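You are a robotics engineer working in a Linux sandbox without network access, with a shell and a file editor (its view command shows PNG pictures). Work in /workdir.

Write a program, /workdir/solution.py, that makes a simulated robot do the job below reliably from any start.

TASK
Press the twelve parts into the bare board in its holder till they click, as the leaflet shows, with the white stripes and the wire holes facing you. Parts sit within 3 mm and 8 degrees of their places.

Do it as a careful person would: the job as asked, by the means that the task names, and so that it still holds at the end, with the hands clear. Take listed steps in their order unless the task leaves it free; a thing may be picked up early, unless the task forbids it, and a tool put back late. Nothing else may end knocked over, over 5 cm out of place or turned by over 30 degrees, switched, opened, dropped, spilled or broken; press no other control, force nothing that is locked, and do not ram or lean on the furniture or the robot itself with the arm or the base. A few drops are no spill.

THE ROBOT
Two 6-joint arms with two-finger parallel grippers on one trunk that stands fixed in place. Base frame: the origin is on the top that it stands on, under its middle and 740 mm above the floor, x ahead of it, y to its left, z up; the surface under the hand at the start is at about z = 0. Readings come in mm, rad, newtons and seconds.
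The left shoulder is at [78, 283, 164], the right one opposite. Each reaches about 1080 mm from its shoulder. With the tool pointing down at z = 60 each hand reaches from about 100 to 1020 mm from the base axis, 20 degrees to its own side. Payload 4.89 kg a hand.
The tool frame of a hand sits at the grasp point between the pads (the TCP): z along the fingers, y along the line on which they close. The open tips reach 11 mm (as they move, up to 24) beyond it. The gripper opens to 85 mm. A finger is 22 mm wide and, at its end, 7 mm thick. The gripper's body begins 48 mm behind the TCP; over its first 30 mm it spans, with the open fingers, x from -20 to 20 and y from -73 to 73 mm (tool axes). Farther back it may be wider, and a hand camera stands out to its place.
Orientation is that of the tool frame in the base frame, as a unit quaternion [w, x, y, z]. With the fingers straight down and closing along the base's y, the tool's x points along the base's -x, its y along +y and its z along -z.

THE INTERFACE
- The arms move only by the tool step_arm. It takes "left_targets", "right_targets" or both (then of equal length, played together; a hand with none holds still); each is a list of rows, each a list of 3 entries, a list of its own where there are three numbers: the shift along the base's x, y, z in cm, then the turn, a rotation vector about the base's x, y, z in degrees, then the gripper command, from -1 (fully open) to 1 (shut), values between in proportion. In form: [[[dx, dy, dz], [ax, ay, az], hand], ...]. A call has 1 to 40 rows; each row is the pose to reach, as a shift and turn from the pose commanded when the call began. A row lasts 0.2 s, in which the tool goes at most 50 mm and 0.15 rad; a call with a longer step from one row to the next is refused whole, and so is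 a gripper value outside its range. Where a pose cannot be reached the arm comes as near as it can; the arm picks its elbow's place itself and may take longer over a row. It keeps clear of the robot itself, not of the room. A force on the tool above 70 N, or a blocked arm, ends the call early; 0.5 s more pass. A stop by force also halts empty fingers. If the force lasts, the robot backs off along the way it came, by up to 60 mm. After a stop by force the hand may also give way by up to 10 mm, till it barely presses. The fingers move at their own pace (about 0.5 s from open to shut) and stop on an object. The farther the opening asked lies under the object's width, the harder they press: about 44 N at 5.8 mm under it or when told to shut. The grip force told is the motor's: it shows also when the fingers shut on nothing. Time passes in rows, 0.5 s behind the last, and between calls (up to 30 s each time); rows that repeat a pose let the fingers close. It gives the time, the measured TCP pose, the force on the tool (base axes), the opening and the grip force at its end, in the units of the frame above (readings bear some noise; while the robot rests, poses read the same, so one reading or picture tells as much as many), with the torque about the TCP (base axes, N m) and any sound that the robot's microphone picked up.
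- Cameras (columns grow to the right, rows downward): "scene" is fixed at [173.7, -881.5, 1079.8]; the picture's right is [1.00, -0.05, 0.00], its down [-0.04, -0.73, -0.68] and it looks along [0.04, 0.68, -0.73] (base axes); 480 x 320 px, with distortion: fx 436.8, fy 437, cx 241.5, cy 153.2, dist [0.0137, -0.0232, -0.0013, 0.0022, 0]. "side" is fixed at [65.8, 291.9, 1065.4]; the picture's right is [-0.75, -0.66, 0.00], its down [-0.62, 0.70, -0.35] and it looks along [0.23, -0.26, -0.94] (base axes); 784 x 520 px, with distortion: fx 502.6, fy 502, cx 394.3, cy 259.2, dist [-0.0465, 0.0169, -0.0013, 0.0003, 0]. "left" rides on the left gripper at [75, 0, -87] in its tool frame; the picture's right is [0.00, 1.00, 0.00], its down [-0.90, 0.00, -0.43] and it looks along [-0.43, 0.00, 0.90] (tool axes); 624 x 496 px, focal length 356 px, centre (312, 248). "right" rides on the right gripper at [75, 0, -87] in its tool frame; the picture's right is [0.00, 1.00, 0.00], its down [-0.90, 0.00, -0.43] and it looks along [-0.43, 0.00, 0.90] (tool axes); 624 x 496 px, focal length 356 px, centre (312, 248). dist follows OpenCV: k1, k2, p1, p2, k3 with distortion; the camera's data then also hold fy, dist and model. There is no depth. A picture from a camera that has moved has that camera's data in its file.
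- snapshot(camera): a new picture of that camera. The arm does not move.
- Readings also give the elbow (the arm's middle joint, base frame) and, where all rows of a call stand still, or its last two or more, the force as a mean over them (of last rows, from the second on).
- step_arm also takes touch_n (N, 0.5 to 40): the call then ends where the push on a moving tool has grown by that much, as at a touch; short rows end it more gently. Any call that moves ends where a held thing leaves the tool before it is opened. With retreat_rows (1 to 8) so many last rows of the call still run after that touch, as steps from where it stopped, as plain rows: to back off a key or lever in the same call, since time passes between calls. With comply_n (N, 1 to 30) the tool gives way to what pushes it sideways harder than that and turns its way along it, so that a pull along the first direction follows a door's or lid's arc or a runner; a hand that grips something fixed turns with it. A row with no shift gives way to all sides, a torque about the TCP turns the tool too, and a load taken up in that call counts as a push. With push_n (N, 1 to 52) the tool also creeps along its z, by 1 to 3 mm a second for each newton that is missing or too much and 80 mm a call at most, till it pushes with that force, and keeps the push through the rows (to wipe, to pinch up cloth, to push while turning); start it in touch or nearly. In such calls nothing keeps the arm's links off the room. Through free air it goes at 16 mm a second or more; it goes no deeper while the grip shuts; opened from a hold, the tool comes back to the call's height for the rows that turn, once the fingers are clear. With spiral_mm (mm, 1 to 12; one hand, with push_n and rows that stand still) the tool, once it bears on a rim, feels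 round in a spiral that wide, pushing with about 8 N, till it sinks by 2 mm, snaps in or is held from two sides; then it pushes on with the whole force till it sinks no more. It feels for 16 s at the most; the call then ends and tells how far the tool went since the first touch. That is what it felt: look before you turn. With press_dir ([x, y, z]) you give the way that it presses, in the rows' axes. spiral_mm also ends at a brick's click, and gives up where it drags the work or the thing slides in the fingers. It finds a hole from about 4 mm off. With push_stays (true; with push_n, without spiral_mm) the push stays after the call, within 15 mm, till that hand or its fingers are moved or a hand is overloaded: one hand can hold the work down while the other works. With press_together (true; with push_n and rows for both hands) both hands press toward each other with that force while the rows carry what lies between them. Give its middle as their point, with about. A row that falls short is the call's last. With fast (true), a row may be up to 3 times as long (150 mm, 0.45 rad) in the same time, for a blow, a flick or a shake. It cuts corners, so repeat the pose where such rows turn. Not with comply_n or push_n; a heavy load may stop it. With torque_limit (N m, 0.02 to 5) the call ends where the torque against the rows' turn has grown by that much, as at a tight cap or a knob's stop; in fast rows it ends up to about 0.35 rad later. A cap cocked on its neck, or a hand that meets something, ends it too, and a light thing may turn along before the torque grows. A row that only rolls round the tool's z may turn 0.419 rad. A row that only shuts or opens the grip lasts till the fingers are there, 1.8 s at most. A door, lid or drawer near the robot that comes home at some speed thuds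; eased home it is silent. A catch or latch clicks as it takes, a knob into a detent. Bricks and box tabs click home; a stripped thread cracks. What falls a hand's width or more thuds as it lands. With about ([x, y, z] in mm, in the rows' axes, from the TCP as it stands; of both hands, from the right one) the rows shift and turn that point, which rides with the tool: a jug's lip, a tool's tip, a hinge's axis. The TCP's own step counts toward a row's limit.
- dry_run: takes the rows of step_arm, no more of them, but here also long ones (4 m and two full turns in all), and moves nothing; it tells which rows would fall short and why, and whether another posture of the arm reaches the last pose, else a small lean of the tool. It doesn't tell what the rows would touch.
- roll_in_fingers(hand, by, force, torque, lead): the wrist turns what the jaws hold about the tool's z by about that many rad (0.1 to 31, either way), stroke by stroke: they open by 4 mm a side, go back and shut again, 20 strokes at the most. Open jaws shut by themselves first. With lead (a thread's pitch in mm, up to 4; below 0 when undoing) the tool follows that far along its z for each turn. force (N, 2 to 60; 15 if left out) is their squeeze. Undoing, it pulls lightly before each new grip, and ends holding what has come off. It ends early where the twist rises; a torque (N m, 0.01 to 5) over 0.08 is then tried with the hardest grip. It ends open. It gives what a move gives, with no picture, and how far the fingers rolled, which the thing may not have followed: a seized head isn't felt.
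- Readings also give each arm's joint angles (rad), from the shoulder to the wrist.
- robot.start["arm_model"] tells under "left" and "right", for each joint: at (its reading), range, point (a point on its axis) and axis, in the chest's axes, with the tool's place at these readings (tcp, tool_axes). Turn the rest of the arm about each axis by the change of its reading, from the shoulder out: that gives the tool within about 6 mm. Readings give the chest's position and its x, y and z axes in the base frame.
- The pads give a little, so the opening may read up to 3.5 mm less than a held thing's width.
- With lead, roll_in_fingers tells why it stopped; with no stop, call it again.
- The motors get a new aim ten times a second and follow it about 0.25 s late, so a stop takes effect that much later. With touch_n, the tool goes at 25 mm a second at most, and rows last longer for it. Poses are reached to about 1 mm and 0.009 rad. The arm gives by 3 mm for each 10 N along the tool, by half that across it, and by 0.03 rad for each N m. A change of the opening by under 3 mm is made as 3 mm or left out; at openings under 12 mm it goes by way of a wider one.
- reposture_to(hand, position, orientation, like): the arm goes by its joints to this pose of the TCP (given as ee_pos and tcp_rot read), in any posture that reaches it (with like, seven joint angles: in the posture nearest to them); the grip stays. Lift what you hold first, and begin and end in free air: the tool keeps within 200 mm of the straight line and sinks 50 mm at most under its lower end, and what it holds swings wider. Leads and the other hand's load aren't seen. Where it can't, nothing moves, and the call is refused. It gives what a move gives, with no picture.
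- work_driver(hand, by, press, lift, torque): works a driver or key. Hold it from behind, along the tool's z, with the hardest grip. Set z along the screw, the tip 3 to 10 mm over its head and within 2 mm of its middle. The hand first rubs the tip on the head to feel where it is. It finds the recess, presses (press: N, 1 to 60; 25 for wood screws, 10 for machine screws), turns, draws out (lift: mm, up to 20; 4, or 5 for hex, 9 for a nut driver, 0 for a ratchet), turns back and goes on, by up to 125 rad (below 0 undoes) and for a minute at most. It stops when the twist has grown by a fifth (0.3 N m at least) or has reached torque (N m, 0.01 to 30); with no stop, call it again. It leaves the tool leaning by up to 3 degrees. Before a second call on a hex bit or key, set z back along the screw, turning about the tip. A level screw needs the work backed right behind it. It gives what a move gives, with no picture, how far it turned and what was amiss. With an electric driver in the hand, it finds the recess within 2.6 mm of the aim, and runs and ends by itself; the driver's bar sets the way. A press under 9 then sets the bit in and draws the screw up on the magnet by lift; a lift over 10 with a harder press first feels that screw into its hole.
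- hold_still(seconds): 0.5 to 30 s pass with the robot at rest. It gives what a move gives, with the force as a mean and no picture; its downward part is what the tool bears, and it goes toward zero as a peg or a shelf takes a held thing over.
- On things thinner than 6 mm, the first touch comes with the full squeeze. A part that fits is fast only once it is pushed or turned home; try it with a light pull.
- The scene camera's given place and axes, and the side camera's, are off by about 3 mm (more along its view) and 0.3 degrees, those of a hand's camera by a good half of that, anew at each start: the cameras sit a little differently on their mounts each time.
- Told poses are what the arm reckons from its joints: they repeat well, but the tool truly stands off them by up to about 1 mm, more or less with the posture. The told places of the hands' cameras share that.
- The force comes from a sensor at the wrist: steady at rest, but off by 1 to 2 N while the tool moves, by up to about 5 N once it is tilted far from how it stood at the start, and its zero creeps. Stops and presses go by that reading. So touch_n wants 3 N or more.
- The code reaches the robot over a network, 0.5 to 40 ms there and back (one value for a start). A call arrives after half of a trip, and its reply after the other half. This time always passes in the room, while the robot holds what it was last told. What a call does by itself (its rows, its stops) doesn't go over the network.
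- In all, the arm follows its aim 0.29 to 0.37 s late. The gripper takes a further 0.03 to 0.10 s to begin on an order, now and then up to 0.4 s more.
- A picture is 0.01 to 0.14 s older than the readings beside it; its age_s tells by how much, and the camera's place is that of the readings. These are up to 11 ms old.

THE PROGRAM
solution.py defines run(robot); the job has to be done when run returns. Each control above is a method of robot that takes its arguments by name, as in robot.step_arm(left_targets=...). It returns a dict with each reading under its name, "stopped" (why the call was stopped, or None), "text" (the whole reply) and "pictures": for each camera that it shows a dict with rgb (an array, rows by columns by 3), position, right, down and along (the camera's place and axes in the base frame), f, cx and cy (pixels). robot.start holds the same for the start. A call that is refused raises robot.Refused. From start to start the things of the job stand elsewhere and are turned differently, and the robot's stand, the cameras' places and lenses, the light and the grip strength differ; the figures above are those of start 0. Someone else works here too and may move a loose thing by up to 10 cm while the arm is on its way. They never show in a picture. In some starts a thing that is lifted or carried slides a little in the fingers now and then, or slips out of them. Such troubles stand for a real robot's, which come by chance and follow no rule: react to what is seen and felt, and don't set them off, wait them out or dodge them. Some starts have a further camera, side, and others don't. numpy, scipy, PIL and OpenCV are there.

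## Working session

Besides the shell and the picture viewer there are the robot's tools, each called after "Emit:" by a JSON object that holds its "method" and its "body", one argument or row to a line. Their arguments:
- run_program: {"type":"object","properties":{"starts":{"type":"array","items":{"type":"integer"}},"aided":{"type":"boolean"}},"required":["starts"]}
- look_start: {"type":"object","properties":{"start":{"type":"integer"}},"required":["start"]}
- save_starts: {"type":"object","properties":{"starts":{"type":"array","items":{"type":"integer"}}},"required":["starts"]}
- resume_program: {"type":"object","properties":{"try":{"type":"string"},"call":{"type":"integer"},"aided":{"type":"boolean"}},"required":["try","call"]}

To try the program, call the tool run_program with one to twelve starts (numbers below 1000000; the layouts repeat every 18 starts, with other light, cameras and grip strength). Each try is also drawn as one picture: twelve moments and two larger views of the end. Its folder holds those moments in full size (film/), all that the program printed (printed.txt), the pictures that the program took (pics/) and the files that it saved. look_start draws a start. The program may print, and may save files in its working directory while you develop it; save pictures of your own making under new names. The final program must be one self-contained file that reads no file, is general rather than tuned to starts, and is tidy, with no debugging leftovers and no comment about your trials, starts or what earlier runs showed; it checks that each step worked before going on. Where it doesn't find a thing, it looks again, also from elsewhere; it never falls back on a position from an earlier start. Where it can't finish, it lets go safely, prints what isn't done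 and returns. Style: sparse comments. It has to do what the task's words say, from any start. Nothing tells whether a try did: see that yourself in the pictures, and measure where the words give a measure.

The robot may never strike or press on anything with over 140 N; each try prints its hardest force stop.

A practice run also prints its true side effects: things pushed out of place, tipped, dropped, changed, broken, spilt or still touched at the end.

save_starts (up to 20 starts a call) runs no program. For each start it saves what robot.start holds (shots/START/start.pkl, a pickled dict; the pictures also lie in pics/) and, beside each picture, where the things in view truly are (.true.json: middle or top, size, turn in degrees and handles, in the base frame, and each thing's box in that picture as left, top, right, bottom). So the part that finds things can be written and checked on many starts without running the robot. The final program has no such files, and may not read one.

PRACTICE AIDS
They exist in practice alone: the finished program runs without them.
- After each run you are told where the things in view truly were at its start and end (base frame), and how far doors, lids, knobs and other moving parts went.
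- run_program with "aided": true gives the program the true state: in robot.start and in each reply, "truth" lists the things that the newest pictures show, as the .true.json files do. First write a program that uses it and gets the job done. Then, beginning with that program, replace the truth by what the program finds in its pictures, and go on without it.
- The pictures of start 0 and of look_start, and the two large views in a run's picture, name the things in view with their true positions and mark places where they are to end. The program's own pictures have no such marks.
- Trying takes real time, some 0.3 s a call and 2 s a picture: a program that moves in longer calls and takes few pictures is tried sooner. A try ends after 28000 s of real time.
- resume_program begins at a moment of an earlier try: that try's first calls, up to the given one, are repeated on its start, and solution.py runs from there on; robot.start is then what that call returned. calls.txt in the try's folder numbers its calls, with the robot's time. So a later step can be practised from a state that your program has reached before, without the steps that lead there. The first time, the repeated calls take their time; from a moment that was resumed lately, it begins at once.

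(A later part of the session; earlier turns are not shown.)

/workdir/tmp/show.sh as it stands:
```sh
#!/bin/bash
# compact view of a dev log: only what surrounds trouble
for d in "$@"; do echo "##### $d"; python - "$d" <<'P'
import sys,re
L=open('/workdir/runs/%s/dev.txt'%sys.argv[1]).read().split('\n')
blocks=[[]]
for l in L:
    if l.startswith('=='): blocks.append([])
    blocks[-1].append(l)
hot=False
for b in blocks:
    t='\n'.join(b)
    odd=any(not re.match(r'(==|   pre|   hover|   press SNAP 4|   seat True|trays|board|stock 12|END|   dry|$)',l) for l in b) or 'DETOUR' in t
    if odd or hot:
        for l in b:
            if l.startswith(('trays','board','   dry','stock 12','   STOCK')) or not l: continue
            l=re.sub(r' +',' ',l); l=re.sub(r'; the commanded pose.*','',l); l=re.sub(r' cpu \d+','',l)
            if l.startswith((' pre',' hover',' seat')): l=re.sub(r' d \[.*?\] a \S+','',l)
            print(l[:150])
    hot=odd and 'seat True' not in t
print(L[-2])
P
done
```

```bash
cd /workdir && cat src/f_job.py
```

```text
# ---------------------------------------------------------------- the job


class Job:
    def __init__(self, robot):
        self.arms = [Arm(robot, 'left'), Arm(robot, 'right')]
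        self.bench = Bench(self.arms)
        self.failed = []

    # Getting about

    def travel(self, arm, goal, opening=None, load=None):
        opening = arm.asked if opening is None else opening
        path = self.bench.route(arm, arm.pose, goal, load.width if load else max(opening, arm.opening), load)
        if path is None:
            raise Trouble(f'the {arm.side} hand has no free way')
        arm.follow(path, opening, check=True)

    def rise(self, arm):
        arm.follow(line(arm.pose, shifted(arm.pose, UP * max(350 - arm.pose[2, 3], 0)), 35), check=True)

    def park(self, arm):
        if norm(arm.pose - arm.rest) > 10:
            try:
                self.travel(arm, arm.rest)
            except Trouble:
                self.rise(arm)
                arm.follow(arm.sweep(arm.pose, arm.rest), check=True)

    def take_turn(self, arm):
        self.park(self.arms[arm is self.arms[0]])

    # Looking

    def look_at(self, point, distance, yaw, pitch=25, high=0, arms=None):
        """A view of a point, from as nearly the given way as an arm can manage, in a list; empty if there is none."""
        ways = lattice(np.arange(-180, 180, 15), [0, 12, 25, 38, 50], [distance, distance + 35])
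        T = np.array([aiming(point, d, y + yaw, p, high) for y, p, d in ways])
        costs = []
        for arm in self.arms:
            free = (self.bench.arm_room(arm, T, True) > 8) & (box_gap(placed(T, gripper_balls(85)), self.bench.boxes()) > 15)
            cost = (ways[:, 0] / 30) ** 2 + ((ways[:, 1] - pitch) / 14) ** 2 + (ways[:, 2] > distance) / 2
            cost += (np.maximum(arm.posture(T)[:, 1] - 500, 0) / 110) ** 2 + 2 * (norm(arm.pose - arm.rest) < 10)
            costs.append(np.where(free & (arm in (arms or self.arms)), cost, np.inf))
        costs = np.array(costs)
        for k, i in zip(*np.unravel_index(np.argsort(costs, axis=None)[:8], costs.shape)):
            if np.isfinite(costs[k, i]):
                self.take_turn(self.arms[k])
                try:
                    self.travel(self.arms[k], T[i], 85)
                except Trouble:
                    continue
                return [self.arms[k].look()]
        return []

    def look_round(self, point, distance, yaws=(0, 110, -110), pitch=28):
        return [view for yaw in yaws for view in self.look_at(point, distance, yaw, pitch, 9)]

    def overview(self):
        x, y = self.bench.board[:2, 3]
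        return [view for dx, dy, yaw in ((60, -400, 0), (30, -220, 90), (60, 0, 0), (30, 220, -90), (60, 400, 0))
                for view in self.look_at(np.array([x + dx, y + dy, 0]), 440, yaw, 0)]

    def find_furniture(self, views):
        bench, trays = self.bench, find_trays(views)
        unmoved = [T for T in trays if any(norm(T[:3, 3] - old[:3, 3]) < 12 for old in bench.trays)]
        bench.rails = [R for R in bench.rails if any(norm(R[:3, 3] - T[:3, 3]) < 100 for T in unmoved)]
        bench.trays, bench.leaflet = trays, find_leaflet(views, bench.board)

    def measure_board(self, arm, near):
        views, boards = [], []
        for yaw in (0, 90, -90, 45, -45, 135, -135):
            for view in self.look_at(near - 15 * turn('z', yaw)[:3, 0], 215, yaw, arms=[arm]):
                board = match_board(view, near)
                if board is not None:
                    views.append(view)
                    boards.append(board)
                    near = board[:3, 3]
            if len(views) == 3:
                break
        if len(views) < 2:
            raise Trouble("the board's holes are not to be seen")
        arm.board, arm.mount = calibrate(views, boards)
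        self.bench.board = arm.board

    def survey(self):
        for arm in self.arms:
            self.rise(arm)
        for arm in self.arms:
            arm.follow(arm.sweep(arm.pose, arm.rest), check=True)
        for y in (0, -250, 250):
            near = green_patch(self.look_at(np.array([340, y, 0]), 440, 0, 0))
            if near is not None:
                break
        else:
            raise Trouble('the board is not to be seen')
        self.bench.board = flat(*near, -90)
        self.find_furniture(self.overview())
        for arm in self.arms[::-1]:
            self.measure_board(arm, self.bench.board[:3, 3])

    def missing(self):
        return Counter(name for name, _, _ in SITES) - Counter(part.name for part in self.bench.parts if part.state != 'lost')

    def take_stock(self):
        """Find all the parts that are not seated yet."""
        bench = self.bench
        earlier = [part for part in bench.parts if part.state != 'seated']
        stood = [part for part in earlier if part.state == 'loose' and tilt(part.pose) < 0.1]
        matches, wanted = [], set(self.missing()) | {part.name for part in earlier}
        for tray in bench.trays[::-1]:
            views = self.look_round(tray[:3, 3] + 20 * UP, 250)
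            places = apply(tray, lattice(span(92, 4), span(62, 4), [RAIL_Z]))
            for name in sorted(wanted) if views else []:
                kind = KINDS[name]
                poses = spread_over(places, headings(0, 360 if kind.rounded else 180, 15))
                matches += [(score, name, T, views) for score, T in search(kind, views, poses, level(2.5, 8), 3)]
        bench.parts = [part for part in bench.parts if part.state == 'seated']
        found = []
        for score, name, T, views in sorted(matches, key=lambda match: -match[0]):
            part = Part(name, T)
            if score > part.kind.plain and self.missing()[name] and bench.bears(part):
                bench.parts.append(part)
                found.append((part, views))
        for part, views in found:
            if not earlier or any(old.name == part.name and norm(old.middle - part.middle) < 4 for old in stood):
                self.find_front(part, views)
                bench.note_rails(part)
            elif not self.examine(part):
                bench.parts.remove(part)
        for name in self.missing().elements():
            hints = [part.middle for part in earlier if part.name == name and len(bench.unoccupied(part.middle[None]))]
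            self.hunt(name, hints or [T[:3, 3] for T in bench.trays] + [bench.board[:3, 3]])

    def find_front(self, part, views):
        if part.kind.front is None:
            return
        T, sure = facing(part.kind, views, part.pose)
        if sure < 0.08:
            views = views + self.look_round(part.middle, 190, heading(part.pose) + np.array([90, -90]), 45)
            T, sure = facing(part.kind, views, part.pose)
        part.pose = settle(part.kind, views, T, level(0.7, 2) if tilt(T) < 0.1 else loose(0.7, 1))[1]

    def examine(self, part):
        """Look closely, from all sides, at a part that may lie any way up; tells whether it is there."""
        middle = part.middle
        views = self.look_round(middle, 185) + self.look_round(middle, 170, (-160, -70, 20, 110), 50)
        if len(views) < 3:
            return False
        score, T = find_any_way_up(part.kind, views, middle)
        part.pose = flat(*T[:3, 3], heading(T)) if tilt(T) < 3 else T
        if tilt(T) < 35:
            self.find_front(part, views)
        return score > 0.9 * part.kind.plain and self.bench.bears(part)

    def hunt(self, name, hints):
        """Search the bench for a part that may lie any way up, beginning where it was last."""
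        bench, seen = self.bench, []
        tiles = lattice([130, 290, 450], bench.board[1, 3] + span(640, 160), [0])
        tiles = tiles[np.argsort(np.min([norm(tiles - hint, axis=1) for hint in hints], 0))]
        for tile in bench.surface(np.vstack([hints, tiles])):
            views = self.look_round(tile + 10 * UP, 270, pitch=15)
            places = bench.unoccupied(bench.surface(tile + lattice(span(100, 5), span(100, 5), [0])) + 10 * UP) - 8 * UP
            parts = (Part(name, T) for T in (find_lying(KINDS[name], views, places) if views else []))
            for part in islice((part for part in parts if bench.bears(part) and all(norm(part.middle - m) > 15 for m in seen)), 2):
                seen.append(part.middle)
                bench.parts.append(part)
                if self.examine(part):
                    return
                bench.parts.remove(part)

    # Handling

    def choose(self, name, goals):
        """A part of this name and a plan that brings it to one of the goals, or else a step nearer."""
        bench = self.bench
        parts = [part for part in bench.parts if part.name == name and part.state == 'loose']
        parts = [part for part in parts if bench.on_board(part.middle)] or parts
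        direct = sorted(((part, plan) for part in parts for plan in bench.plans(part, part.pose, goals)),
                        key=lambda option: option[1].cost)
        easy = [(part, plan) for part, plan in direct if plan.cost < AWKWARD and tilt(part.pose) < 35]
        detours = ((part, plan) for part in parts for plan in bench.detours(part, goals))
        for part, plan in chain(easy, islice(detours, 30), direct):
            if not any(alike(part.pose @ plan.grasp, T, 4, 6) for T in self.failed) and self.workable(part, plan):
                return part, plan
        raise Trouble(f'there is no way to take a {name}' if parts else f'no {name} is to be found')

    def workable(self, part, plan):
        arm, take, put = plan.arm, part.pose @ plan.grasp, plan.goal @ plan.grasp
        part.arm, part.grasp, part.width = arm, plan.grasp, plan.width
        self.take_turn(arm)
        there = self.bench.route(arm, arm.pose, take @ BACK, plan.width + plan.slack)
        on = self.bench.route(arm, shifted(take, 10 * UP), shifted(put, HOVER * UP), plan.width, part)
        return there and on and arm.can_follow([*there[::len(there) // 12 + 1], take @ BACK, take,
                                                *on[::len(on) // 24 + 1], put], plan.width + SLACK)

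    def take(self, part, slack):
        """Go to a part, see that it is still there, and grip it."""
        arm = part.arm
        self.travel(arm, part.pose @ part.grasp @ BACK, part.width + slack)
        upright = tilt(part.pose) < 0.1
        score, T = settle(part.kind, [arm.look()], part.pose, level(2, 3) if upright else loose(1, 1))
        if score < (0.85 if upright else 0.6) * part.kind.plain:
            raise Trouble(f'the {part.name} is not where it was')
        part.pose = T
        self.bench.note_rails(part)
        take = T @ part.grasp
        arm.follow(line(arm.pose, take @ BACK, 12) + line(take @ BACK, take, 12), touch_n=9)
        arm.grip(0)
        part.width -= PIN * (abs(part.grasp[2, 1]) > 0.9 and arm.opening < part.width - PIN / 2)
        if abs(arm.opening - part.width) > 3.5:
            raise Trouble(f'the {part.name} is not in the grip')
        aside = apply(inv(part.grasp), part.kind.middle)[1]
        part.grasp, part.state, arm.clicked = inv(T) @ arm.pose @ pose((0, aside, 0)), 'held', False

    def pull(self, part, height):
        """Lift a part with a light pull; tells whether it came."""
        return not part.arm.feel(shifted(part.arm.pose, height * UP), 10, 5)

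    def measure_grasp(self, part, height_known):
        arm = part.arm
        if not part.is_held():
            raise Trouble(f'the {part.name} has slipped out')
        T = find_in_hand(part.kind, arm.look(holding=True), arm.pose @ inv(part.grasp), height_known)
        if T is not None:
            part.grasp = inv(T) @ arm.pose

    def carry(self, part, goal):
        self.travel(part.arm, shifted(goal @ part.grasp, HOVER * UP), load=part)

    def hover(self, part, goal, height_known=False):
        """Line a held part up over its goal; gives the tool's pose there."""
        self.measure_grasp(part, height_known)
        put, arm = goal @ part.grasp, part.arm
        arm.follow(line(arm.pose, shifted(put, max(arm.pose[2, 3] - put[2, 3], PIN + 5) * UP), 8))
        return put

    def press(self, part, goal):
        """Press a held part into its holes; tells whether it clicked."""
        arm, on_pins = part.arm, False
        for _ in range(4):
            seat = self.hover(part, goal, on_pins)
            arm.feel(shifted(seat, (PIN + 2.5) * UP), 8, 5)
            on_pins = part.is_held() and 'sank' not in arm.push_down(30, 3, spiral_mm=4)
            if on_pins:
                T = arm.pose @ inv(part.grasp)
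                part.grasp = inv(shifted(T, (goal[2, 3] + PIN - T[2, 3]) * UP)) @ arm.pose
            elif part.is_held() and not arm.clicked:
                arm.push_down(42, 8)
            if arm.clicked or not self.pull(part, HOVER):
                return arm.clicked
        raise Trouble(f'the {part.name} does not go in')

    def set_down(self, part, goal):
        arm, put = part.arm, self.hover(part, goal)
        arm.feel(shifted(put, 6 * UP), 5, 5)
        arm.feel(shifted(put, -7 * UP), 4, 1.5)
        if arm.pose[2, 3] > put[2, 3] + 3 and abs(goal[2, 3] - RAIL_Z) < 0.1:
            arm.push_down(8, 3, spiral_mm=3)
        self.let_go(part, goal)

    def let_go(self, part, T):
        arm = part.arm
        part.pose, part.state = T, 'loose'
        arm.grip(part.width + SLACK - 1)
        arm.follow(line(arm.pose, shifted(arm.pose, 45 * UP), 12))

    def sits(self, part):
        """Whether a part that was just let go is seen in its place; a second look is taken from elsewhere."""
        for views in (lambda: [part.arm.look()], lambda: self.look_round(part.middle, 185)):
            score, T = settle(part.kind, views() or [part.arm.look()], part.pose, level(1.5, 3))
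            if score > 0.8 * part.kind.plain and alike(T, part.pose, 3, 8):
                return True
        return False

    def free_hand(self, part):
        """After trouble: put the part back where it was taken, or else just open the fingers and draw back."""
        arm = part.arm
        with suppress(Trouble):
            if part.is_held() and self.pull(part, 10):
                self.carry(part, part.pose)
                return self.set_down(part, part.pose)
        if part.is_held():
            arm.feel(shifted(arm.pose, -UP * min(arm.pose[2, 3], 150)), 5, 5)
        if part.state == 'held':
            part.pose, part.state = arm.pose @ inv(part.grasp), 'lost'
        arm.grip(max(arm.opening + 4, part.width + SLACK) if arm.asked < 1 else arm.asked)
        arm.feel(shifted(arm.pose, 50 * UP), 15, 5)

    def insert(self, part, goal):
        """Seat a gripped part; tells whether it is home. One that sticks without a click is left for a second grip."""
        arm = part.arm
        goal = arm.board @ inv(self.bench.board) @ goal
        if self.pull(part, 10):
            self.carry(part, goal)
            home = self.press(part, goal)
        elif alike(part.pose, goal, 5, 8):
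            arm.push_down(42, 8)
            home = True
        else:
            raise Trouble(f'the {part.name} is stuck')
        self.let_go(part, goal)
        if not self.sits(part):
            raise Trouble(f'the {part.name} is not in its place')
        part.state = 'seated' if home else 'loose'
        return home

    def put_aside(self, part, goal):
        if not self.pull(part, 10):
            raise Trouble(f'the {part.name} is stuck')
        self.carry(part, goal)
        self.set_down(part, goal)
        if not self.examine(part):
            raise Trouble(f'the {part.name} is not where it was put')

    def fit(self, name, x, y):
        """Bring one part into its place, whatever happens to it on the way."""
        site = self.bench.board @ pose((x, y, 0))
        goals = [site] if KINDS[name].front is not None else [site, site @ turn('z', 180)]
        patience, self.failed = 14, []
        while patience > 0:
            part, patience = None, patience - 1
            try:
                part, plan = self.choose(name, goals)
                grip = part.pose @ plan.grasp
                self.take(part, plan.slack)
                if not any(plan.goal is goal for goal in goals):
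                    self.put_aside(part, plan.goal)
                elif self.insert(part, plan.goal):
                    return
            except Trouble as trouble:
                print(trouble)
                if part is None:
                    patience, self.failed = patience - 4, []
                else:
                    self.failed.append(grip)
                    with suppress(Trouble):
                        self.free_hand(part)
                with suppress(Trouble):
                    self.find_furniture(self.overview())
                    self.take_stock()
        raise Trouble(f'the {name} cannot be fitted')


def run(robot):
    job, todo = Job(robot), list(SITES)
    try:
        job.survey()
        job.take_stock()
        while todo:
            job.fit(*todo[0])
            todo.pop(0)
    except Trouble as trouble:
        print(f'Stopped: {trouble}. Not fitted:', ', '.join(name for name, _, _ in todo))
    for arm in job.arms:
        try:
            job.park(arm)
        except Trouble as trouble:
            print(trouble)
```

```bash
cd /workdir && cat src/a_geo.py src/d_arm.py
```

```text
"""Press the twelve parts of the mains supply board into their places, in the leaflet's order.

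Lengths are in mm. A pose is a 4 x 4 matrix. The board and the parts have x to the right, y to the
back and z up; a part's origin is the middle of its underside.
"""
from collections import Counter, namedtuple
from contextlib import suppress
from functools import cache, cached_property
from itertools import chain, islice

import cv2
import numpy as np
from numpy.linalg import inv, norm
from scipy.optimize import least_squares
from scipy.spatial import ConvexHull, cKDTree
from scipy.spatial.transform import Rotation

BOARD_Z = 30.0
RAIL_Z = 11.0
PIN = 4.5
UP = np.array([0.0, 0.0, 1.0])

# The leaflet's steps 2 to 7: kind of part and its place on the board.
SITES = [('black capacitor', -90, 48), ('black capacitor', -44, 48),
         ('yellow transformer', 8, 46), ('heat sink', 75, 52),
         ('copper choke', -84, -4), ('red film capacitor', -30, -4),
         ('brown capacitor', 36, 0), ('brown capacitor', 80, 0),
         ('blue relay', -30, -52), ('blue relay', 22, -52),
         ('orange terminal block', -84, -56), ('grey terminal block', 80, -56)]


class Trouble(Exception):
    """A step did not work out."""


def pose(p=(0, 0, 0), R=None):
    T = np.tile(np.eye(4), np.shape(p)[:-1] + (1, 1))
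    T[..., :3, 3] = p
    if R is not None:
        T[..., :3, :3] = R.as_matrix() if isinstance(R, Rotation) else R
    return T


def flat(x, y, z=0.0, degrees=0.0):
    return pose((x, y, z), Rotation.from_euler('z', degrees, degrees=True))


def turn(axis, degrees):
    return pose(R=Rotation.from_euler(axis, degrees, degrees=True))


def twist(v):
    return pose(v[..., :3], Rotation.from_rotvec(v[..., 3:]))


def apply(T, X):
    return np.asarray(X, float) @ np.swapaxes(T[..., :3, :3], -1, -2) + (T[:3, 3] if T.ndim == 2 else T[..., None, :3, 3])


def shifted(T, d):
    T = T.copy()
    T[..., :3, 3] += d
    return T


def heading(T):
    return np.degrees(np.arctan2(T[1, 0], T[0, 0]))


def tilt(T):
    return np.degrees(np.arccos(np.clip(T[..., 2, 2], -1, 1)))


def angle(A, B):
    return np.degrees(Rotation.from_matrix(A[:3, :3].T @ B[:3, :3]).magnitude())


def alike(A, B, distance, degrees):
    return norm(A[:3, 3] - B[:3, 3]) < distance and angle(A, B) < degrees


def unit(v):
    return v / np.maximum(norm(v, axis=-1, keepdims=True), 1e-9)


def lattice(*axes):
    return np.stack(np.meshgrid(*axes, indexing='ij'), -1).reshape(-1, len(axes)).astype(float)


def span(half, step):
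    n = int(half / step + 1e-6)
    return np.arange(-n, n + 1) * step


# ---------------------------------------------------------------- the arms

DOWN = turn('y', 180)
CAMERA = np.array([75.0, 0.0, -87.0])
CAMERA_LEAN = 25.4
UPPER_ARM, FOREARM, OFFSET, WRIST, TOOL, SHOULDER_Z = 425.0, 392.0, 134.0, 100.0, 242.0, 164.0
# The hand and the camera pole as the robot's own collision check treats them.
HULL = np.array([[0, 0, -5, 20], [0, 0, -90, 50], [78, 0, -101, 17], [0, 51, -31, 21], [0, -51, -31, 21]], float)
POLE = np.array([[41 - 0.28 * z, 0, z, 24] for z in range(40, 900, 30)])


def tip(opening):
    """How far the finger tips reach beyond the TCP."""
    return np.sqrt(57.15 ** 2 - (opening / 2 - 4.9) ** 2) - 32.3


def gripper_balls(opening):
    """The gripper as balls (x, y, z, radius) in the tool frame."""
    y, z = opening / 2, tip(opening)
    finger = np.vstack([
        np.c_[lattice([-7, 0, 7], [y + 3.5], z - np.array([3.5, 9, 15, 22, 30])), np.full(15, 4.2)],
        np.c_[lattice([-4, 4], [y + 9.5], z - np.array([10.5, 17, 24, 32])), np.full(8, 4.7)],
        [[0, y + 7, z - 45, 14], [0, y + 25, z - 53, 12], [0, y / 2 + 43, z / 2 - 58, 13],
         [0, y / 4 + 52, -82, 14], [0, y / 2 + 10, -52, 20]]])
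    body = [[0, 0, -68, 24], [0, 0, -100, 39], [0, 0, -135, 42], [80, 12, -97, 21], [80, -12, -97, 21], [55, 0, -118, 20]]
    return np.vstack([finger, finger * [1, -1, 1, 1], body])


def aiming(point, distance, yaw, pitch, high):
    """The tool pose whose camera sees a point toward `yaw`, `pitch` degrees off the vertical, `high` above the middle."""
    lean = CAMERA_LEAN - high
    R = (turn('z', yaw) @ turn('y', lean - pitch) @ DOWN)[:3, :3]
    along = R @ [-np.sin(np.radians(lean)), 0, np.cos(np.radians(lean))]
    return pose(point - distance * along - R @ CAMERA, R)


def ball_gap(A, B):
    a, b = A[..., :3], np.swapaxes(B[..., :3], -1, -2)
    d = np.sqrt(abs(np.einsum('...ij,...ij->...i', a, a)[..., None] + (b * b).sum(-2, keepdims=True) - 2 * a @ b))
    return (d - A[..., 3:] - B[..., None, :, 3]).min((-1, -2))


class Arm:
    """One arm with its gripper and camera. The left one is reckoned as the right one's mirror image."""

    def __init__(self, robot, side):
        self.robot, self.side = robot, side
        self.mirror = np.diag([1.0, -1.0 if side == 'left' else 1.0, 1.0, 1.0])
        self.base = np.array([*robot.start['arm_model'][side]['point'][0][:2], 0.0])
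        self.rest = pose(self.base + [330, 0, 340]) @ DOWN
        self.mount, self.board = np.eye(4), None
        self.asked, self.clicked, self.pixels = 85.0, False, []
        self.read(robot.start)

    def read(self, reply):
        w, x, y, z = reply[self.side + '_tcp_rot']
        self.pose = pose(reply[self.side + '_ee_pos'], Rotation.from_quat([x, y, z, w]))
        self.opening = reply[self.side + '_opening']

    def posture(self, T):
        """Swing of the base, the wrist's reach, the TCP's height and the three wrist angles."""
        T = self.mirror @ shifted(T, -self.base) @ self.mirror
        W = T[..., :3, 3] - TOOL * T[..., :3, 2]
        reach = np.sqrt(np.maximum(W[..., 0] ** 2 + W[..., 1] ** 2 - OFFSET ** 2, 1.0))
        swing = np.arctan2(W[..., 1], W[..., 0]) - np.arctan2(OFFSET, reach)
        wrist = Rotation.from_rotvec(-swing[..., None] * UP) * Rotation.from_matrix((T @ DOWN)[..., :3, :3])
        return np.concatenate([np.stack([swing, reach, T[..., 2, 3]], -1), wrist.as_euler('YXZ')], -1)

    def poses(self, S):
        swing = Rotation.from_rotvec(S[:, :1] * UP)
        T = np.tile(np.eye(4), (len(S), 1, 1))
        T[:, :3, :3] = (swing * Rotation.from_euler('YXZ', S[:, 3:])).as_matrix() @ DOWN[:3, :3]
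        T[:, :3, 3] = swing.apply(np.c_[S[:, 1], np.full(len(S), OFFSET), S[:, 2]]) + TOOL * T[:, :3, 2]
        T[:, 2, 3] = S[:, 2]
        return shifted(self.mirror @ T @ self.mirror, self.base)

    def links(self, T):
        """For poses T: the room left in the joints (mm, roughly), and balls for the inner and outer links."""
        S = self.posture(T)
        ahead = np.c_[np.cos(S[:, 0]), np.sin(S[:, 0]) * self.mirror[1, 1], 0 * S[:, 0]]
        inward = np.c_[-np.sin(S[:, 0]), np.cos(S[:, 0]) * self.mirror[1, 1], 0 * S[:, 0]]
        tool = T[:, :3, 2]
        W = T[:, :3, 3] - TOOL * tool
        axis = ahead * np.cos(S[:, 3:4]) - UP * np.sin(S[:, 3:4])
        C = W - WRIST * axis - OFFSET * inward
        shoulder = self.base + SHOULDER_Z * UP + 0 * C
        u, v = ((C - shoulder) * ahead).sum(1), C[:, 2] - SHOULDER_Z
        d = np.hypot(u, v)
        lift = np.arctan2(u, v) - np.arccos(np.clip((UPPER_ARM ** 2 + d ** 2 - FOREARM ** 2) / (2 * UPPER_ARM * d), -1, 1))
        elbow = shoulder + UPPER_ARM * (ahead * np.sin(lift)[:, None] + UP * np.cos(lift)[:, None])
        room = np.min([d - 163, 800 - d, (S[:, 1] - 110), (3.0 - abs(S[:, 5])) * 200, (1.2 - abs(S[:, 4])) * 200,
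                       (1.5 - abs(S[:, 3])) * 200, (2.2 - abs(S[:, 0])) * 200, (lift + 1.1) * 200], 0)

        def rod(a, b, radius, n):
            return [np.c_[a + (b - a) * t, np.full(len(T), radius)] for t in np.linspace(0, 1, n)]

        inner = (rod(shoulder - 140 * UP, shoulder + 10 * UP, 97, 4) + rod(shoulder + 70 * inward, shoulder + 145 * inward, 87, 3)
                 + rod(shoulder + 137 * inward, elbow + 137 * inward, 72, 10))
        middle = rod(elbow, elbow + 140 * inward, 62, 3) + rod(elbow, C, 44, 9)
        outer = (rod(C - 10 * inward, C + OFFSET * inward, 43, 4) + rod(C + OFFSET * inward - 12 * axis, W, 43, 3)[:2]
                 + rod(W - 12 * tool, W + 130 * tool, 40, 5))
        return room, np.stack(inner, 1), np.stack(middle, 1), np.stack(outer, 1)

    def rows(self, path, opening):
        grip = float(np.clip(1 - opening / 42.5, -1, 1))
        rows, last = [], np.zeros(3)
        for T in path:
            v = Rotation.from_matrix(T[:3, :3] @ self.pose[:3, :3].T).as_rotvec(degrees=True)
            last = min(v, v - 360 * unit(v), key=lambda way: norm(way - last))
            rows.append([((T[:3, 3] - self.pose[:3, 3]) / 10).tolist(), last.tolist(), grip])
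        return rows

    def sweep(self, A, B, reach=None, step=35.0):
        """Poses from A to B that swing round the arm's base, if so asked with the wrist at `reach` from it."""
        S = self.posture(np.array([A, A, B, B]))
        S[1:3, 1] = reach or S[1:3, 1]

        def at(t):
            return self.poses(np.stack([np.interp(t, range(4), joint) for joint in S.T], 1))

        t = np.linspace(0, 3, 151)
        fine = at(t)
        R = Rotation.from_matrix(fine[:, :3, :3])
        way = np.maximum(norm(np.diff(fine[:, :3, 3], axis=0), axis=1), 260 * (R[1:] * R[:-1].inv()).magnitude())
        way = np.r_[0, np.cumsum(way + 1e-9)]
        return list(at(np.interp(np.linspace(0, way[-1], int(way[-1] / step) + 2)[1:], way, t)))

    def can_follow(self, path, opening):
        try:
            return 'fall short' not in self.robot.dry_run(**{self.side + '_targets': self.rows(path, opening)})['text']
        except self.robot.Refused:
            return False

    def step(self, rows, **options):
        try:
            reply = self.robot.step_arm(**{self.side + '_targets': rows}, **options)
        except self.robot.Refused as refusal:
            raise Trouble(f'the {self.side} arm refused a move: {refusal}') from None
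        self.read(reply)
        self.clicked |= 'snap' in reply['text']
        return reply

    def follow(self, path, opening=None, check=False, **options):
        """Move along a path and settle. Raises Trouble where the move is cut short."""
        self.asked = self.asked if opening is None else opening
        path = list(path) + [path[-1]] * 2
        for part in np.array_split(np.array(path), -(-len(path) // 30)):
            if check and not self.can_follow(part, self.asked):
                raise Trouble(f'the {self.side} arm cannot go that way')
            reply = self.step(self.rows(part, self.asked), **options)
            if reply['stopped']:
                raise Trouble(f"the {self.side} hand {reply['stopped']}")
        if norm(self.pose[:3, 3] - path[-1][:3, 3]) > 4 or angle(self.pose, path[-1]) > 2.5:
            raise Trouble(f'the {self.side} hand did not reach its pose')

    def feel(self, goal, force, step):
        """Move straight toward a pose until something pushes back; tells whether something did."""
        stopped = self.step(self.rows(line(self.pose, goal, step) + [goal] * 2, self.asked), touch_n=force)['stopped']
        if stopped and 'left the tool' in stopped:
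            raise Trouble(f'the {self.side} hand {stopped}')
        return bool(stopped)

    def push_down(self, force, rows, **options):
        return self.step(self.rows([self.pose] * rows, 0), push_n=force, press_dir=[0, 0, -1], **options)['stopped'] or ''

    def grip(self, opening):
        self.asked = opening
        self.step(self.rows([self.pose] * 3, opening))

    def look(self, holding=False):
        view = View(self.robot.snapshot(camera=self.side)['pictures'][self.side], self, holding)
        if len(self.pixels) < 3:
            self.pixels.append(view.rgb[:300:4, ::4].reshape(-1, 3))
            pixels = np.float32(np.vstack(self.pixels))
            order = np.argsort(pixels.sum(1))
            self.white = np.median(pixels[order[len(order) * 45 // 100:len(order) * 75 // 100]], 0)
        return view


def line(A, B, step=20.0):
    v = Rotation.from_matrix(B[:3, :3] @ A[:3, :3].T).as_rotvec()
    d = B[:3, 3] - A[:3, 3]
    n = int(max(norm(d) / step, norm(v) / 0.1)) + 1
    return [pose(A[:3, 3] + d * t, Rotation.from_rotvec(v * t).as_matrix() @ A[:3, :3]) for t in np.arange(1, n + 1) / n]
```

```bash
cd /workdir && cat dev/watch.py dev/aid.py; tail -30 runs/020_start59/dev.txt | cut -c1-260; tmp/show.sh 020_start54 020_start52 020_start45
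```

```text
import builtins
_f = open('dev.txt', 'w')
def print(*a): builtins.print(*a, file=_f, flush=True)
class Spy:
    def __init__(s, robot):
        s.robot = robot; s.start = robot.start; s.Refused = robot.Refused; s.log = []; s.tag = ''; s.truth = robot.start.get('truth'); s.n = 0; s.time = 0
    def __getattr__(s, name):
        def call(**kw):
            r = getattr(s.robot, name)(**kw); s.n += 1; s.time = r.get('time_s', s.time)
            if name == 'snapshot':
                s.truth = r.get('truth'); h = kw['camera']; p = dict(r['pictures'][h]); p['png'] = cv2.imencode('.png', p.pop('rgb'))[1]
                s.log.append(dict(tag=s.tag, hand=h, pic=p, read=s.last, truth=s.truth, n=s.n))
            elif name == 'dry_run':
                if 'fall short' in r['text']: print('   dry', r['text'][:130])
            else:
                s.last = {k: v for k, v in r.items() if k not in ('pictures', 'text', 'truth')}
                ex = [l for l in r['text'].split('\n') if not l.startswith(('left_', 'right_', 'chest', 'time_s', 'head pan', 'hardest press', 'stops so far')) and 'joints allow' not in l and 'sank and bears' not in l and 'since the first' not in l and l != 'heard: snap']
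                if ex: print('   !!', s.n, round(s.time), ex)
            return r
        return call


import zlib, traceback
DROP = 0.0
def brief(T): return '[%.0f %.0f %.0f] yaw %.0f tilt %.0f' % (*T[:3, 3], heading(T), tilt(T))
_settle, _search, _any = settle, search, find_any_way_up
LAST = {}
def settle(kind, views, start, doubt, *a):
    s, T = _settle(kind, views, start, doubt, *a); LAST.update(score=s, d=T[:3, 3] - start[:3, 3], a=angle(T, start)); return s, T
def search(shape, views, poses, doubt, tries, apart=8):
    r = _search(shape, views, poses, doubt, tries, apart)
    if apart < 8: print('     tile', *['%.2f %s' % (s, apply(T, shape.middle).round()) for s, T in r[:2]])
    return r
def find_any_way_up(kind, views, middle):
    s, T = _any(kind, views, middle); LAST['any'] = '%.2f v%d' % (s, len(views)); return s, T
Plain = Job
class Job(Plain):
    def __init__(s, robot):
        super().__init__(robot); s.spy = robot; robot.job = s; s.rng = np.random.default_rng(zlib.crc32(robot.start['pictures']['left']['rgb'].tobytes())); s.drops = 0
    def truth(s, part, T=None):
        c = apply(part.pose if T is None else T, part.kind.middle)
        for l in s.spy.log[::-1][:30]:
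            t = [t for t in l['truth'] or [] if t['name'] == part.name and norm(t['centre'] - c) < 40]
            if t:
                t = min(t, key=lambda t: norm(t['centre'] - c)); P = part.pose if T is None else T
                return t['centre'] - c, (t['yaw'] - heading(P) + 180) % 360 - 180, t['tilt'] - tilt(P)
        return np.full(3, 99.), 0, 0
    def err(s, part, T=None):
        d, a, t = s.truth(part, T)
        if part.kind.front is None: a = (a + 90) % 180 - 90
        return 'err %s yaw %.1f tilt %.1f' % (d.round(1), a, t)
    def last(s): return 's %.2f d %s a %.1f' % (LAST['score'], LAST['d'].round(1), LAST['a'])
    def tagged(s, tag, f, *a, **extra):
        old, s.spy.tag, n = s.spy.tag, tag, len(s.spy.log)
        try: return f(*a)
        finally:
            s.spy.tag = old
            for l in s.spy.log[n:]:
                if l['tag'] == tag: l.update(extra)
    def overview(s): return s.tagged('over', super().overview)
    def measure_board(s, arm, near):
        s.tagged('board', super().measure_board, arm, near); print('board', arm.side, arm.board[:2, 3], '%.2f' % heading(arm.board))
    def find_furniture(s, views):
        super().find_furniture(views); print('trays', [brief(T) for T in s.bench.trays], 'leaflet', None if s.bench.leaflet is None else brief(s.bench.leaflet))
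    def take_stock(s):
        s.tagged('tray', super().take_stock); print('stock', len(s.bench.parts), dict(s.missing()), 'call', s.spy.n, 't', round(s.spy.time))
        for p in s.bench.parts:
            d, a, t = s.truth(p)
            if p.state == 'loose' and (tilt(p.pose) > .1 or norm(d) > 3.3 or abs(a if p.kind.front is not None else (a + 90) % 180 - 90) > 3): print('   STOCK', p.name, brief(p.pose), s.err(p))
    def hunt(s, name, hints):
        print('   hunt', name, np.round(hints).tolist()); return s.tagged('hunt', super().hunt, name, hints, name=name)
    def examine(s, part):
        r = s.tagged('exam', super().examine, part, name=part.name); print('     exam', r, LAST.get('any'), brief(part.pose), s.err(part), 'call', s.spy.n); return r
    def set_down(s, part, goal):
        n = s.spy.n; super().set_down(part, goal); print('   set_down', s.spy.n - n)
    def choose(s, name, goals):
        t0 = time.process_time(); part, plan = super().choose(name, goals)
        print('==', name, plan.arm.side, 'w %.0f+%.0f lean %.0f>%.0f cost %.1f' % (plan.width, plan.slack, 180 - tilt(part.pose @ plan.grasp), 180 - tilt(plan.goal @ plan.grasp), plan.cost),
              '' if any(plan.goal is g for g in goals) else 'DETOUR ' + brief(plan.goal), 'call', s.spy.n, 't', round(s.spy.time), 'cpu %.0f' % (time.process_time() - t0))
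        return part, plan
    def take(s, part, slack):
        try: s.tagged('pre', super().take, part, slack, name=part.name, guess=part.pose)
        finally: print('   pre', s.last(), s.err(part), 'open', part.arm.opening)
    def measure_grasp(s, part, widely):
        s.tagged('hover', super().measure_grasp, part, widely, name=part.name, guess=part.arm.pose @ inv(part.grasp))
        print('   hover', s.last(), s.err(part, part.arm.pose @ inv(part.grasp)))
    def press(s, part, goal):
        n = s.spy.n; r = super().press(part, goal); print('   press', 'SNAP' if part.arm.clicked else 'NOSNAP', s.spy.n - n, ((part.arm.pose @ inv(part.grasp))[:3, 3] - goal[:3, 3]).round(1)); return r
    def sits(s, part):
        r = s.tagged('after', super().sits, part, name=part.name, guess=part.pose); print('   seat', r, s.last(), s.err(part)); return r
    def carry(s, part, goal):
        arm = part.arm
        if s.rng.random() < DROP and s.drops < 4 and tilt(part.pose) < .1 and not hasattr(s, part.name):
            s.drops += 1; setattr(s, part.name, 1); path = s.bench.route(arm, arm.pose, shifted(goal @ part.grasp, HOVER * UP), part.width, part)
            arm.follow(path[:max(2, int(len(path) * s.rng.uniform(.1, 1)))]); print('   INJECT drop at', arm.pose[:3, 3]); arm.grip(part.width + 12); arm.grip(0); raise Trouble('dropped')
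        super().carry(part, goal)
_run = run
def run(robot):
    spy = Spy(robot)
    try: _run(spy); print('END', spy.time, 'cpu', time.process_time())
    except Exception: print(traceback.format_exc()); raise
    finally: pickle.dump(dict(log=spy.log, cal={a.side: (a.board, a.mount) for a in spy.job.arms}), open('log.pkl', 'wb'))
import pickle, time, json
np.set_printoptions(precision=2, suppress=True, linewidth=170)
def true_pose(t):
    return flat(*t['centre'][:2], RAIL_Z if abs(t['foot_top_z'][0] - 6.5) < 1.1 else t['foot_top_z'][0] + PIN, t['yaw'])
def fill(bench, truth):
    bench.parts = [Part(t['name'], true_pose(t)) for t in truth if t['name'] in KINDS]
    bench.trays = [flat(*t['centre'][:2], 0, t['yaw']) for t in truth if 'tray' in t['name']]
    bench.leaflet = [flat(*t['centre'][:2], 0, t['yaw']) for t in truth if 'leaflet' in t['name']][0]
def all_truth(s):
    import glob
    out = []
    for f in sorted(glob.glob(f'/workdir/shots/{s}/pics/*.true.json')):
        for t in json.load(open(f))['things']:
            if not any(u['name'] == t['name'] and u['centre'] == t['centre'] for u in out): out.append(t)
    return out
TRAYS = {0:((231,337,7),(320,-293,-9)),1:((189,224,18),(257,-375,-11)),2:((289,309,-24),(249,-324,-13)),3:((303,353,17),(269,-291,25)),4:((309,353,-14),(279,-319,22)),5:((335,320,15),(228,-302,-16)),6:((260,417,-2),(149,-216,-1)),7:((327,413,5),(220,-207,30)),8:((303,324,25),(325,-279,12)),9:((218,246,6),(322,-406,-4)),10:((354,455,-9),(178,-201,10)),11:((221,152,4),(246,-516,17)),12:((242,331,23),(204,-277,-2)),13:((324,416,5),(192,-201,-29)),14:((358,461,1),(274,-186,-23)),15:((261,357,-5),(327,-316,-4)),16:((254,407,13),(206,-250,8)),17:((298,416,14),(165,-193,-16))}
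BOARDS = [(310,20),(310,-80),(260,-30),(310,20),(310,20),(310,20),(260,70),(310,120),(310,20),(310,-80),(310,120),(310,-180),(310,20),(310,120),(310,120),(310,20),(210,70),(310,120)]
GRID = [{'black': (-68, 38, 0), 'blue': (0, 38, 0), 'yellow': (68, 38, 90), 'orange': (-68, -38, 0), 'brown': (0, -38, 90), 'copper': (68, -38, 0)},
        {'heat': (-68, 38, 0), 'brown': (0, 38, 0), 'black': (68, 38, -90), 'red': (-68, -38, 90), 'grey': (0, -38, 0), 'blue': (68, -38, 0)}]
FULL = {n.split()[0]: n for n in KINDS}
def layout(bench, s):
    bench.trays = [flat(x, y, 0, a - 90) for x, y, a in TRAYS[s]]
    bench.parts = [Part(FULL[k], T @ flat(g[0], g[1], RAIL_Z, g[2])) for T, G in zip(bench.trays, GRID) for k, g in G.items()]
    bench.board = flat(*BOARDS[s], BOARD_Z, -90)
    bench.leaflet = [flat(*t['centre'][:2], 0, t['yaw']) for t in all_truth(s) if 'leaflet' in t['name']][0]
def park_pose(arm): return pose((400, 1.15 * arm.base[1], 330)) @ DOWN
   dry right hand would fall short: row 13, 14, 15, 16, 17 (row 13: the arm would meet the robot's body; short by 12.0 mm and 0.0 rad; an
   dry right hand would fall short: row 11, 12, 13, 14, 15 (row 11: the arm would meet the robot's body; short by 12.0 mm and 0.0 rad; an
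   dry right hand would fall short: row 11, 12, 13, 14, 15 (row 11: the arm would meet the robot's body; short by 20.0 mm and 0.0 rad; an
   dry right hand would fall short: row 13, 14, 15, 16, 17 (row 13: the arm would meet the robot's body; short by 20.0 mm and 0.0 rad; an
   dry right hand would fall short: row 13, 14, 15, 16, 17 (row 13: the arm would meet the robot's body; short by 20.0 mm and 0.0 rad; an
   dry right hand would fall short: row 11, 12, 13, 14, 15 (row 11: the arm would meet the robot's body; short by 20.0 mm and 0.0 rad; an
   dry right hand would fall short: row 13, 14, 15, 16, 17 (row 13: the arm would meet the robot's body; short by 20.0 mm and 0.0 rad; an
   dry right hand would fall short: row 11, 12, 13, 14, 15 (row 11: the arm would meet the robot's body; short by 20.0 mm and 0.0 rad; an
   dry right hand would fall short: row 11, 12, 13, 14, 15 (row 11: the arm would meet the robot's body; short by 20.0 mm and 0.0 rad; an
   dry right hand would fall short: row 13, 14, 15, 16, 17 (row 13: the arm would meet the robot's body; short by 20.0 mm and 0.0 rad; an
   dry right hand would fall short: row 13, 14, 15, 16, 17 (row 13: the arm would meet the robot's body; short by 12.0 mm and 0.0 rad; an
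   dry right hand would fall short: row 11, 12, 13, 14, 15 (row 11: the arm would meet the robot's body; short by 12.0 mm and 0.0 rad; an
   dry right hand would fall short: row 13, 14, 15, 16, 17 (row 13: the arm would meet the robot's body; short by 12.0 mm and 0.0 rad; an
   dry right hand would fall short: row 11, 12, 13, 14, 15 (row 11: the arm would meet the robot's body; short by 12.0 mm and 0.0 rad; an
   dry right hand would fall short: row 13, 14, 15, 16, 17, 18 (row 13: the arm would meet the robot's body; short by 12.0 mm and 0.0 rad
   dry right hand would fall short: row 11, 12, 13, 14, 15, 16 (row 11: the arm would meet the robot's body; short by 12.0 mm and 0.0 rad
   dry right hand would fall short: row 11, 12, 13, 14 (row 11: the arm would meet the robot's body; short by 12.0 mm and 0.0 rad; anothe
   dry right hand would fall short: row 13, 14, 15, 16 (row 13: the arm would meet the robot's body; short by 12.0 mm and 0.0 rad; anothe
   dry right hand would fall short: row 13, 14, 15, 16 (row 13: the arm would meet the robot's body; short by 5.0 mm and 0.0 rad; another
   dry right hand would fall short: row 11, 12, 13, 14, 15, 16 (row 11: the arm would meet the robot's body; short by 8.0 mm and 0.0 rad;
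   dry right hand would fall short: row 14, 15, 16, 17, 18, 19 (row 14: the arm would meet the robot's body; short by 8.0 mm and 0.0 rad;
   dry right hand would fall short: row 11, 12, 13, 14 (row 11: the arm would meet the robot's body; short by 10.0 mm and 0.0 rad; anothe
there is no way to take a blue relay
trays ['[335 321 0] yaw 104 tilt 0', '[226 -302 0] yaw 74 tilt 0'] leaflet [601 -4 0] yaw -90 tilt 0
   dry right hand would fall short: row 5, 6, 7, 8, 9, 10, 11, 12, 13, 14, 15, 16, 17, 18, 19, 20 (row 5: the arm would meet the robot's 
   dry right hand would fall short: row 5, 6, 7, 8, 9, 10, 11, 12, 13, 14, 15, 16, 17, 18, 19, 20, 21 (row 5: the arm would meet the robo
   dry right hand would fall short: row 5, 6, 7, 8, 9, 10, 11, 12, 13, 14, 15, 16, 17, 18, 19 (row 5: the arm would meet the robot's body
stock 12 {} call 737 t 1206
Stopped: the blue relay cannot be fitted. Not fitted: blue relay, orange terminal block, grey terminal block
END 1212.4 cpu 178.862592349
##### 020_start54
== blue relay right w 29+11 lean 10>10 cost 5.0 call 244 t 466
 pre s 0.02 err [ 0.2 -0.1 0.2] yaw 0.1 tilt 0.0 open 40.5
the blue relay is not where it was
 hunt blue relay [[271.0, -354.0, 21.0]]
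 tile 0.79 [ 321. -357. 13.] 0.79 [ 321. -357. 13.]
 exam True 0.74 v7 [312 -356 12] yaw 85 tilt 68 err [ 0.4 -0.9 -0.6] yaw -0.4 tilt -1.7 call 325
== blue relay right w 29+11 lean 18>50 cost 20.4 DETOUR [420 -580 4] yaw 0 tilt 0 call 326 t 616
 pre s 0.81 err [ 0.9 -0.8 0.8] yaw -0.1 tilt -0.2 open 28.8
 hover s 0.83 err [-0.4 1.4 -0.6] yaw -0.9 tilt -0.1
 !! 338 652 ["stopped in row 7 (right hand): the force on the tool changed by as much as was asked
 set_down 6
 exam True 0.74 v7 [419 -578 5] yaw -180 tilt 0 err [-0.4 -1.3 -0.4] yaw -1.2 tilt 0.0 call 363
== blue relay right w 16+11 lean 0>0 cost 3.2 call 364 t 694
 pre s 0.89 err [-0.5 -1. -0.4] yaw -0.2 tilt 0.0 open 16.0
 hover s 0.75 err [ 0. -0.7 1.4] yaw -1.0 tilt -0.1
 press SNAP 4 [-0.3 0.8 -1.3]
 seat True s 0.82 err [ 0.2 -0.2 0.2] yaw -0.1 tilt 0.0
END 824.2 cpu 77.852232231
##### 020_start52
== copper choke left w 15+11 lean 20>20 cost 5.9 call 157 t 299
 pre s 0.08 err [30.1 6.9 -2.1] yaw -0.4 tilt -0.0 open 26.0
the copper choke is not where it was
 exam True 0.51 v7 [262 336 9] yaw -78 tilt 0 err [0.3 0.9 0.3] yaw -0.3 tilt 0.0 call 236
== copper choke left w 15+11 lean 20>20 cost 4.8 call 237 t 440
 pre s 0.57 err [0.2 1.7 0.3] yaw -0.3 tilt 0.0 open 16.0
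 hover s 0.52 err [-0.4 1.2 0.5] yaw -0.2 tilt -0.1
 press SNAP 4 [ 0. -0.7 0.1]
 seat True s 0.49 err [-0.1 0.9 -0. ] yaw 0.0 tilt 0.0
END 743.8 cpu 60.852678089
##### 020_start45
== brown capacitor left w 18+11 lean 10>10 cost 3.9 call 207 t 398
 pre s 0.12 err [-0.2 -0.8 0.3] yaw -0.8 tilt -0.0 open 29.2
the brown capacitor is not where it was
 hunt brown capacitor [[181.0, 243.0, 23.0]]
 tile 0.60 [236. 234. 12.] 0.56 [236. 234. 12.]
 exam True 0.46 v7 [231 246 13] yaw 32 tilt 92 err [-0.4 0.1 0.7] yaw -7.6 tilt -2.4 call 291
== brown capacitor left w 32+6 lean 3>10 cost 40.7 DETOUR [412 249 9] yaw 45 tilt 90 call 292 t 559
 pre s 0.54 err [0.1 0.3 1.3] yaw -6.6 tilt -2.2 open 32.4
 hover s 0.84 err [1.2 0.2 3.9] yaw -0.7 tilt -1.9
 !! 306 613 ["stopped in row 10 (left hand): the force on the tool changed by as much as was asked
 set_down 6
 exam True 0.60 v7 [413 248 8] yaw 44 tilt 89 err [-0.7 -1.2 0.9] yaw 0.5 tilt 0.6 call 331
== brown capacitor left w 18+11 lean 30>60 cost 45.8 DETOUR [181 243 11] yaw -173 tilt 0 call 332 t 656
 pre s 0.56 err [-0.1 -1.3 0.7] yaw 0.3 tilt 0.7 open 17.6
 hover s 0.50 err [-0.5 -0.3 -0. ] yaw -0.0 tilt 0.7
 !! 346 703 ["stopped in row 7 (left hand): the force on the tool changed by as much as was asked
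 set_down 6
 exam True 0.55 v7 [181 243 11] yaw -173 tilt 0 err [-0. -0.3 0.6] yaw 0.2 tilt -0.0 call 373
== brown capacitor left w 18+11 lean 10>10 cost 4.6 call 374 t 748
 pre s 0.61 err [-0.6 -0.3 0.6] yaw 0.4 tilt 0.0 open 18.0
 hover s 0.43 err [-0.5 -1.1 -0.1] yaw 0.1 tilt -0.3
 press SNAP 4 [-0.1 -0.1 0.3]
 seat True s 0.46 err [-0.5 -0.7 0.3] yaw -0.0 tilt -0.0
END 933.7 cpu 118.500050604
```

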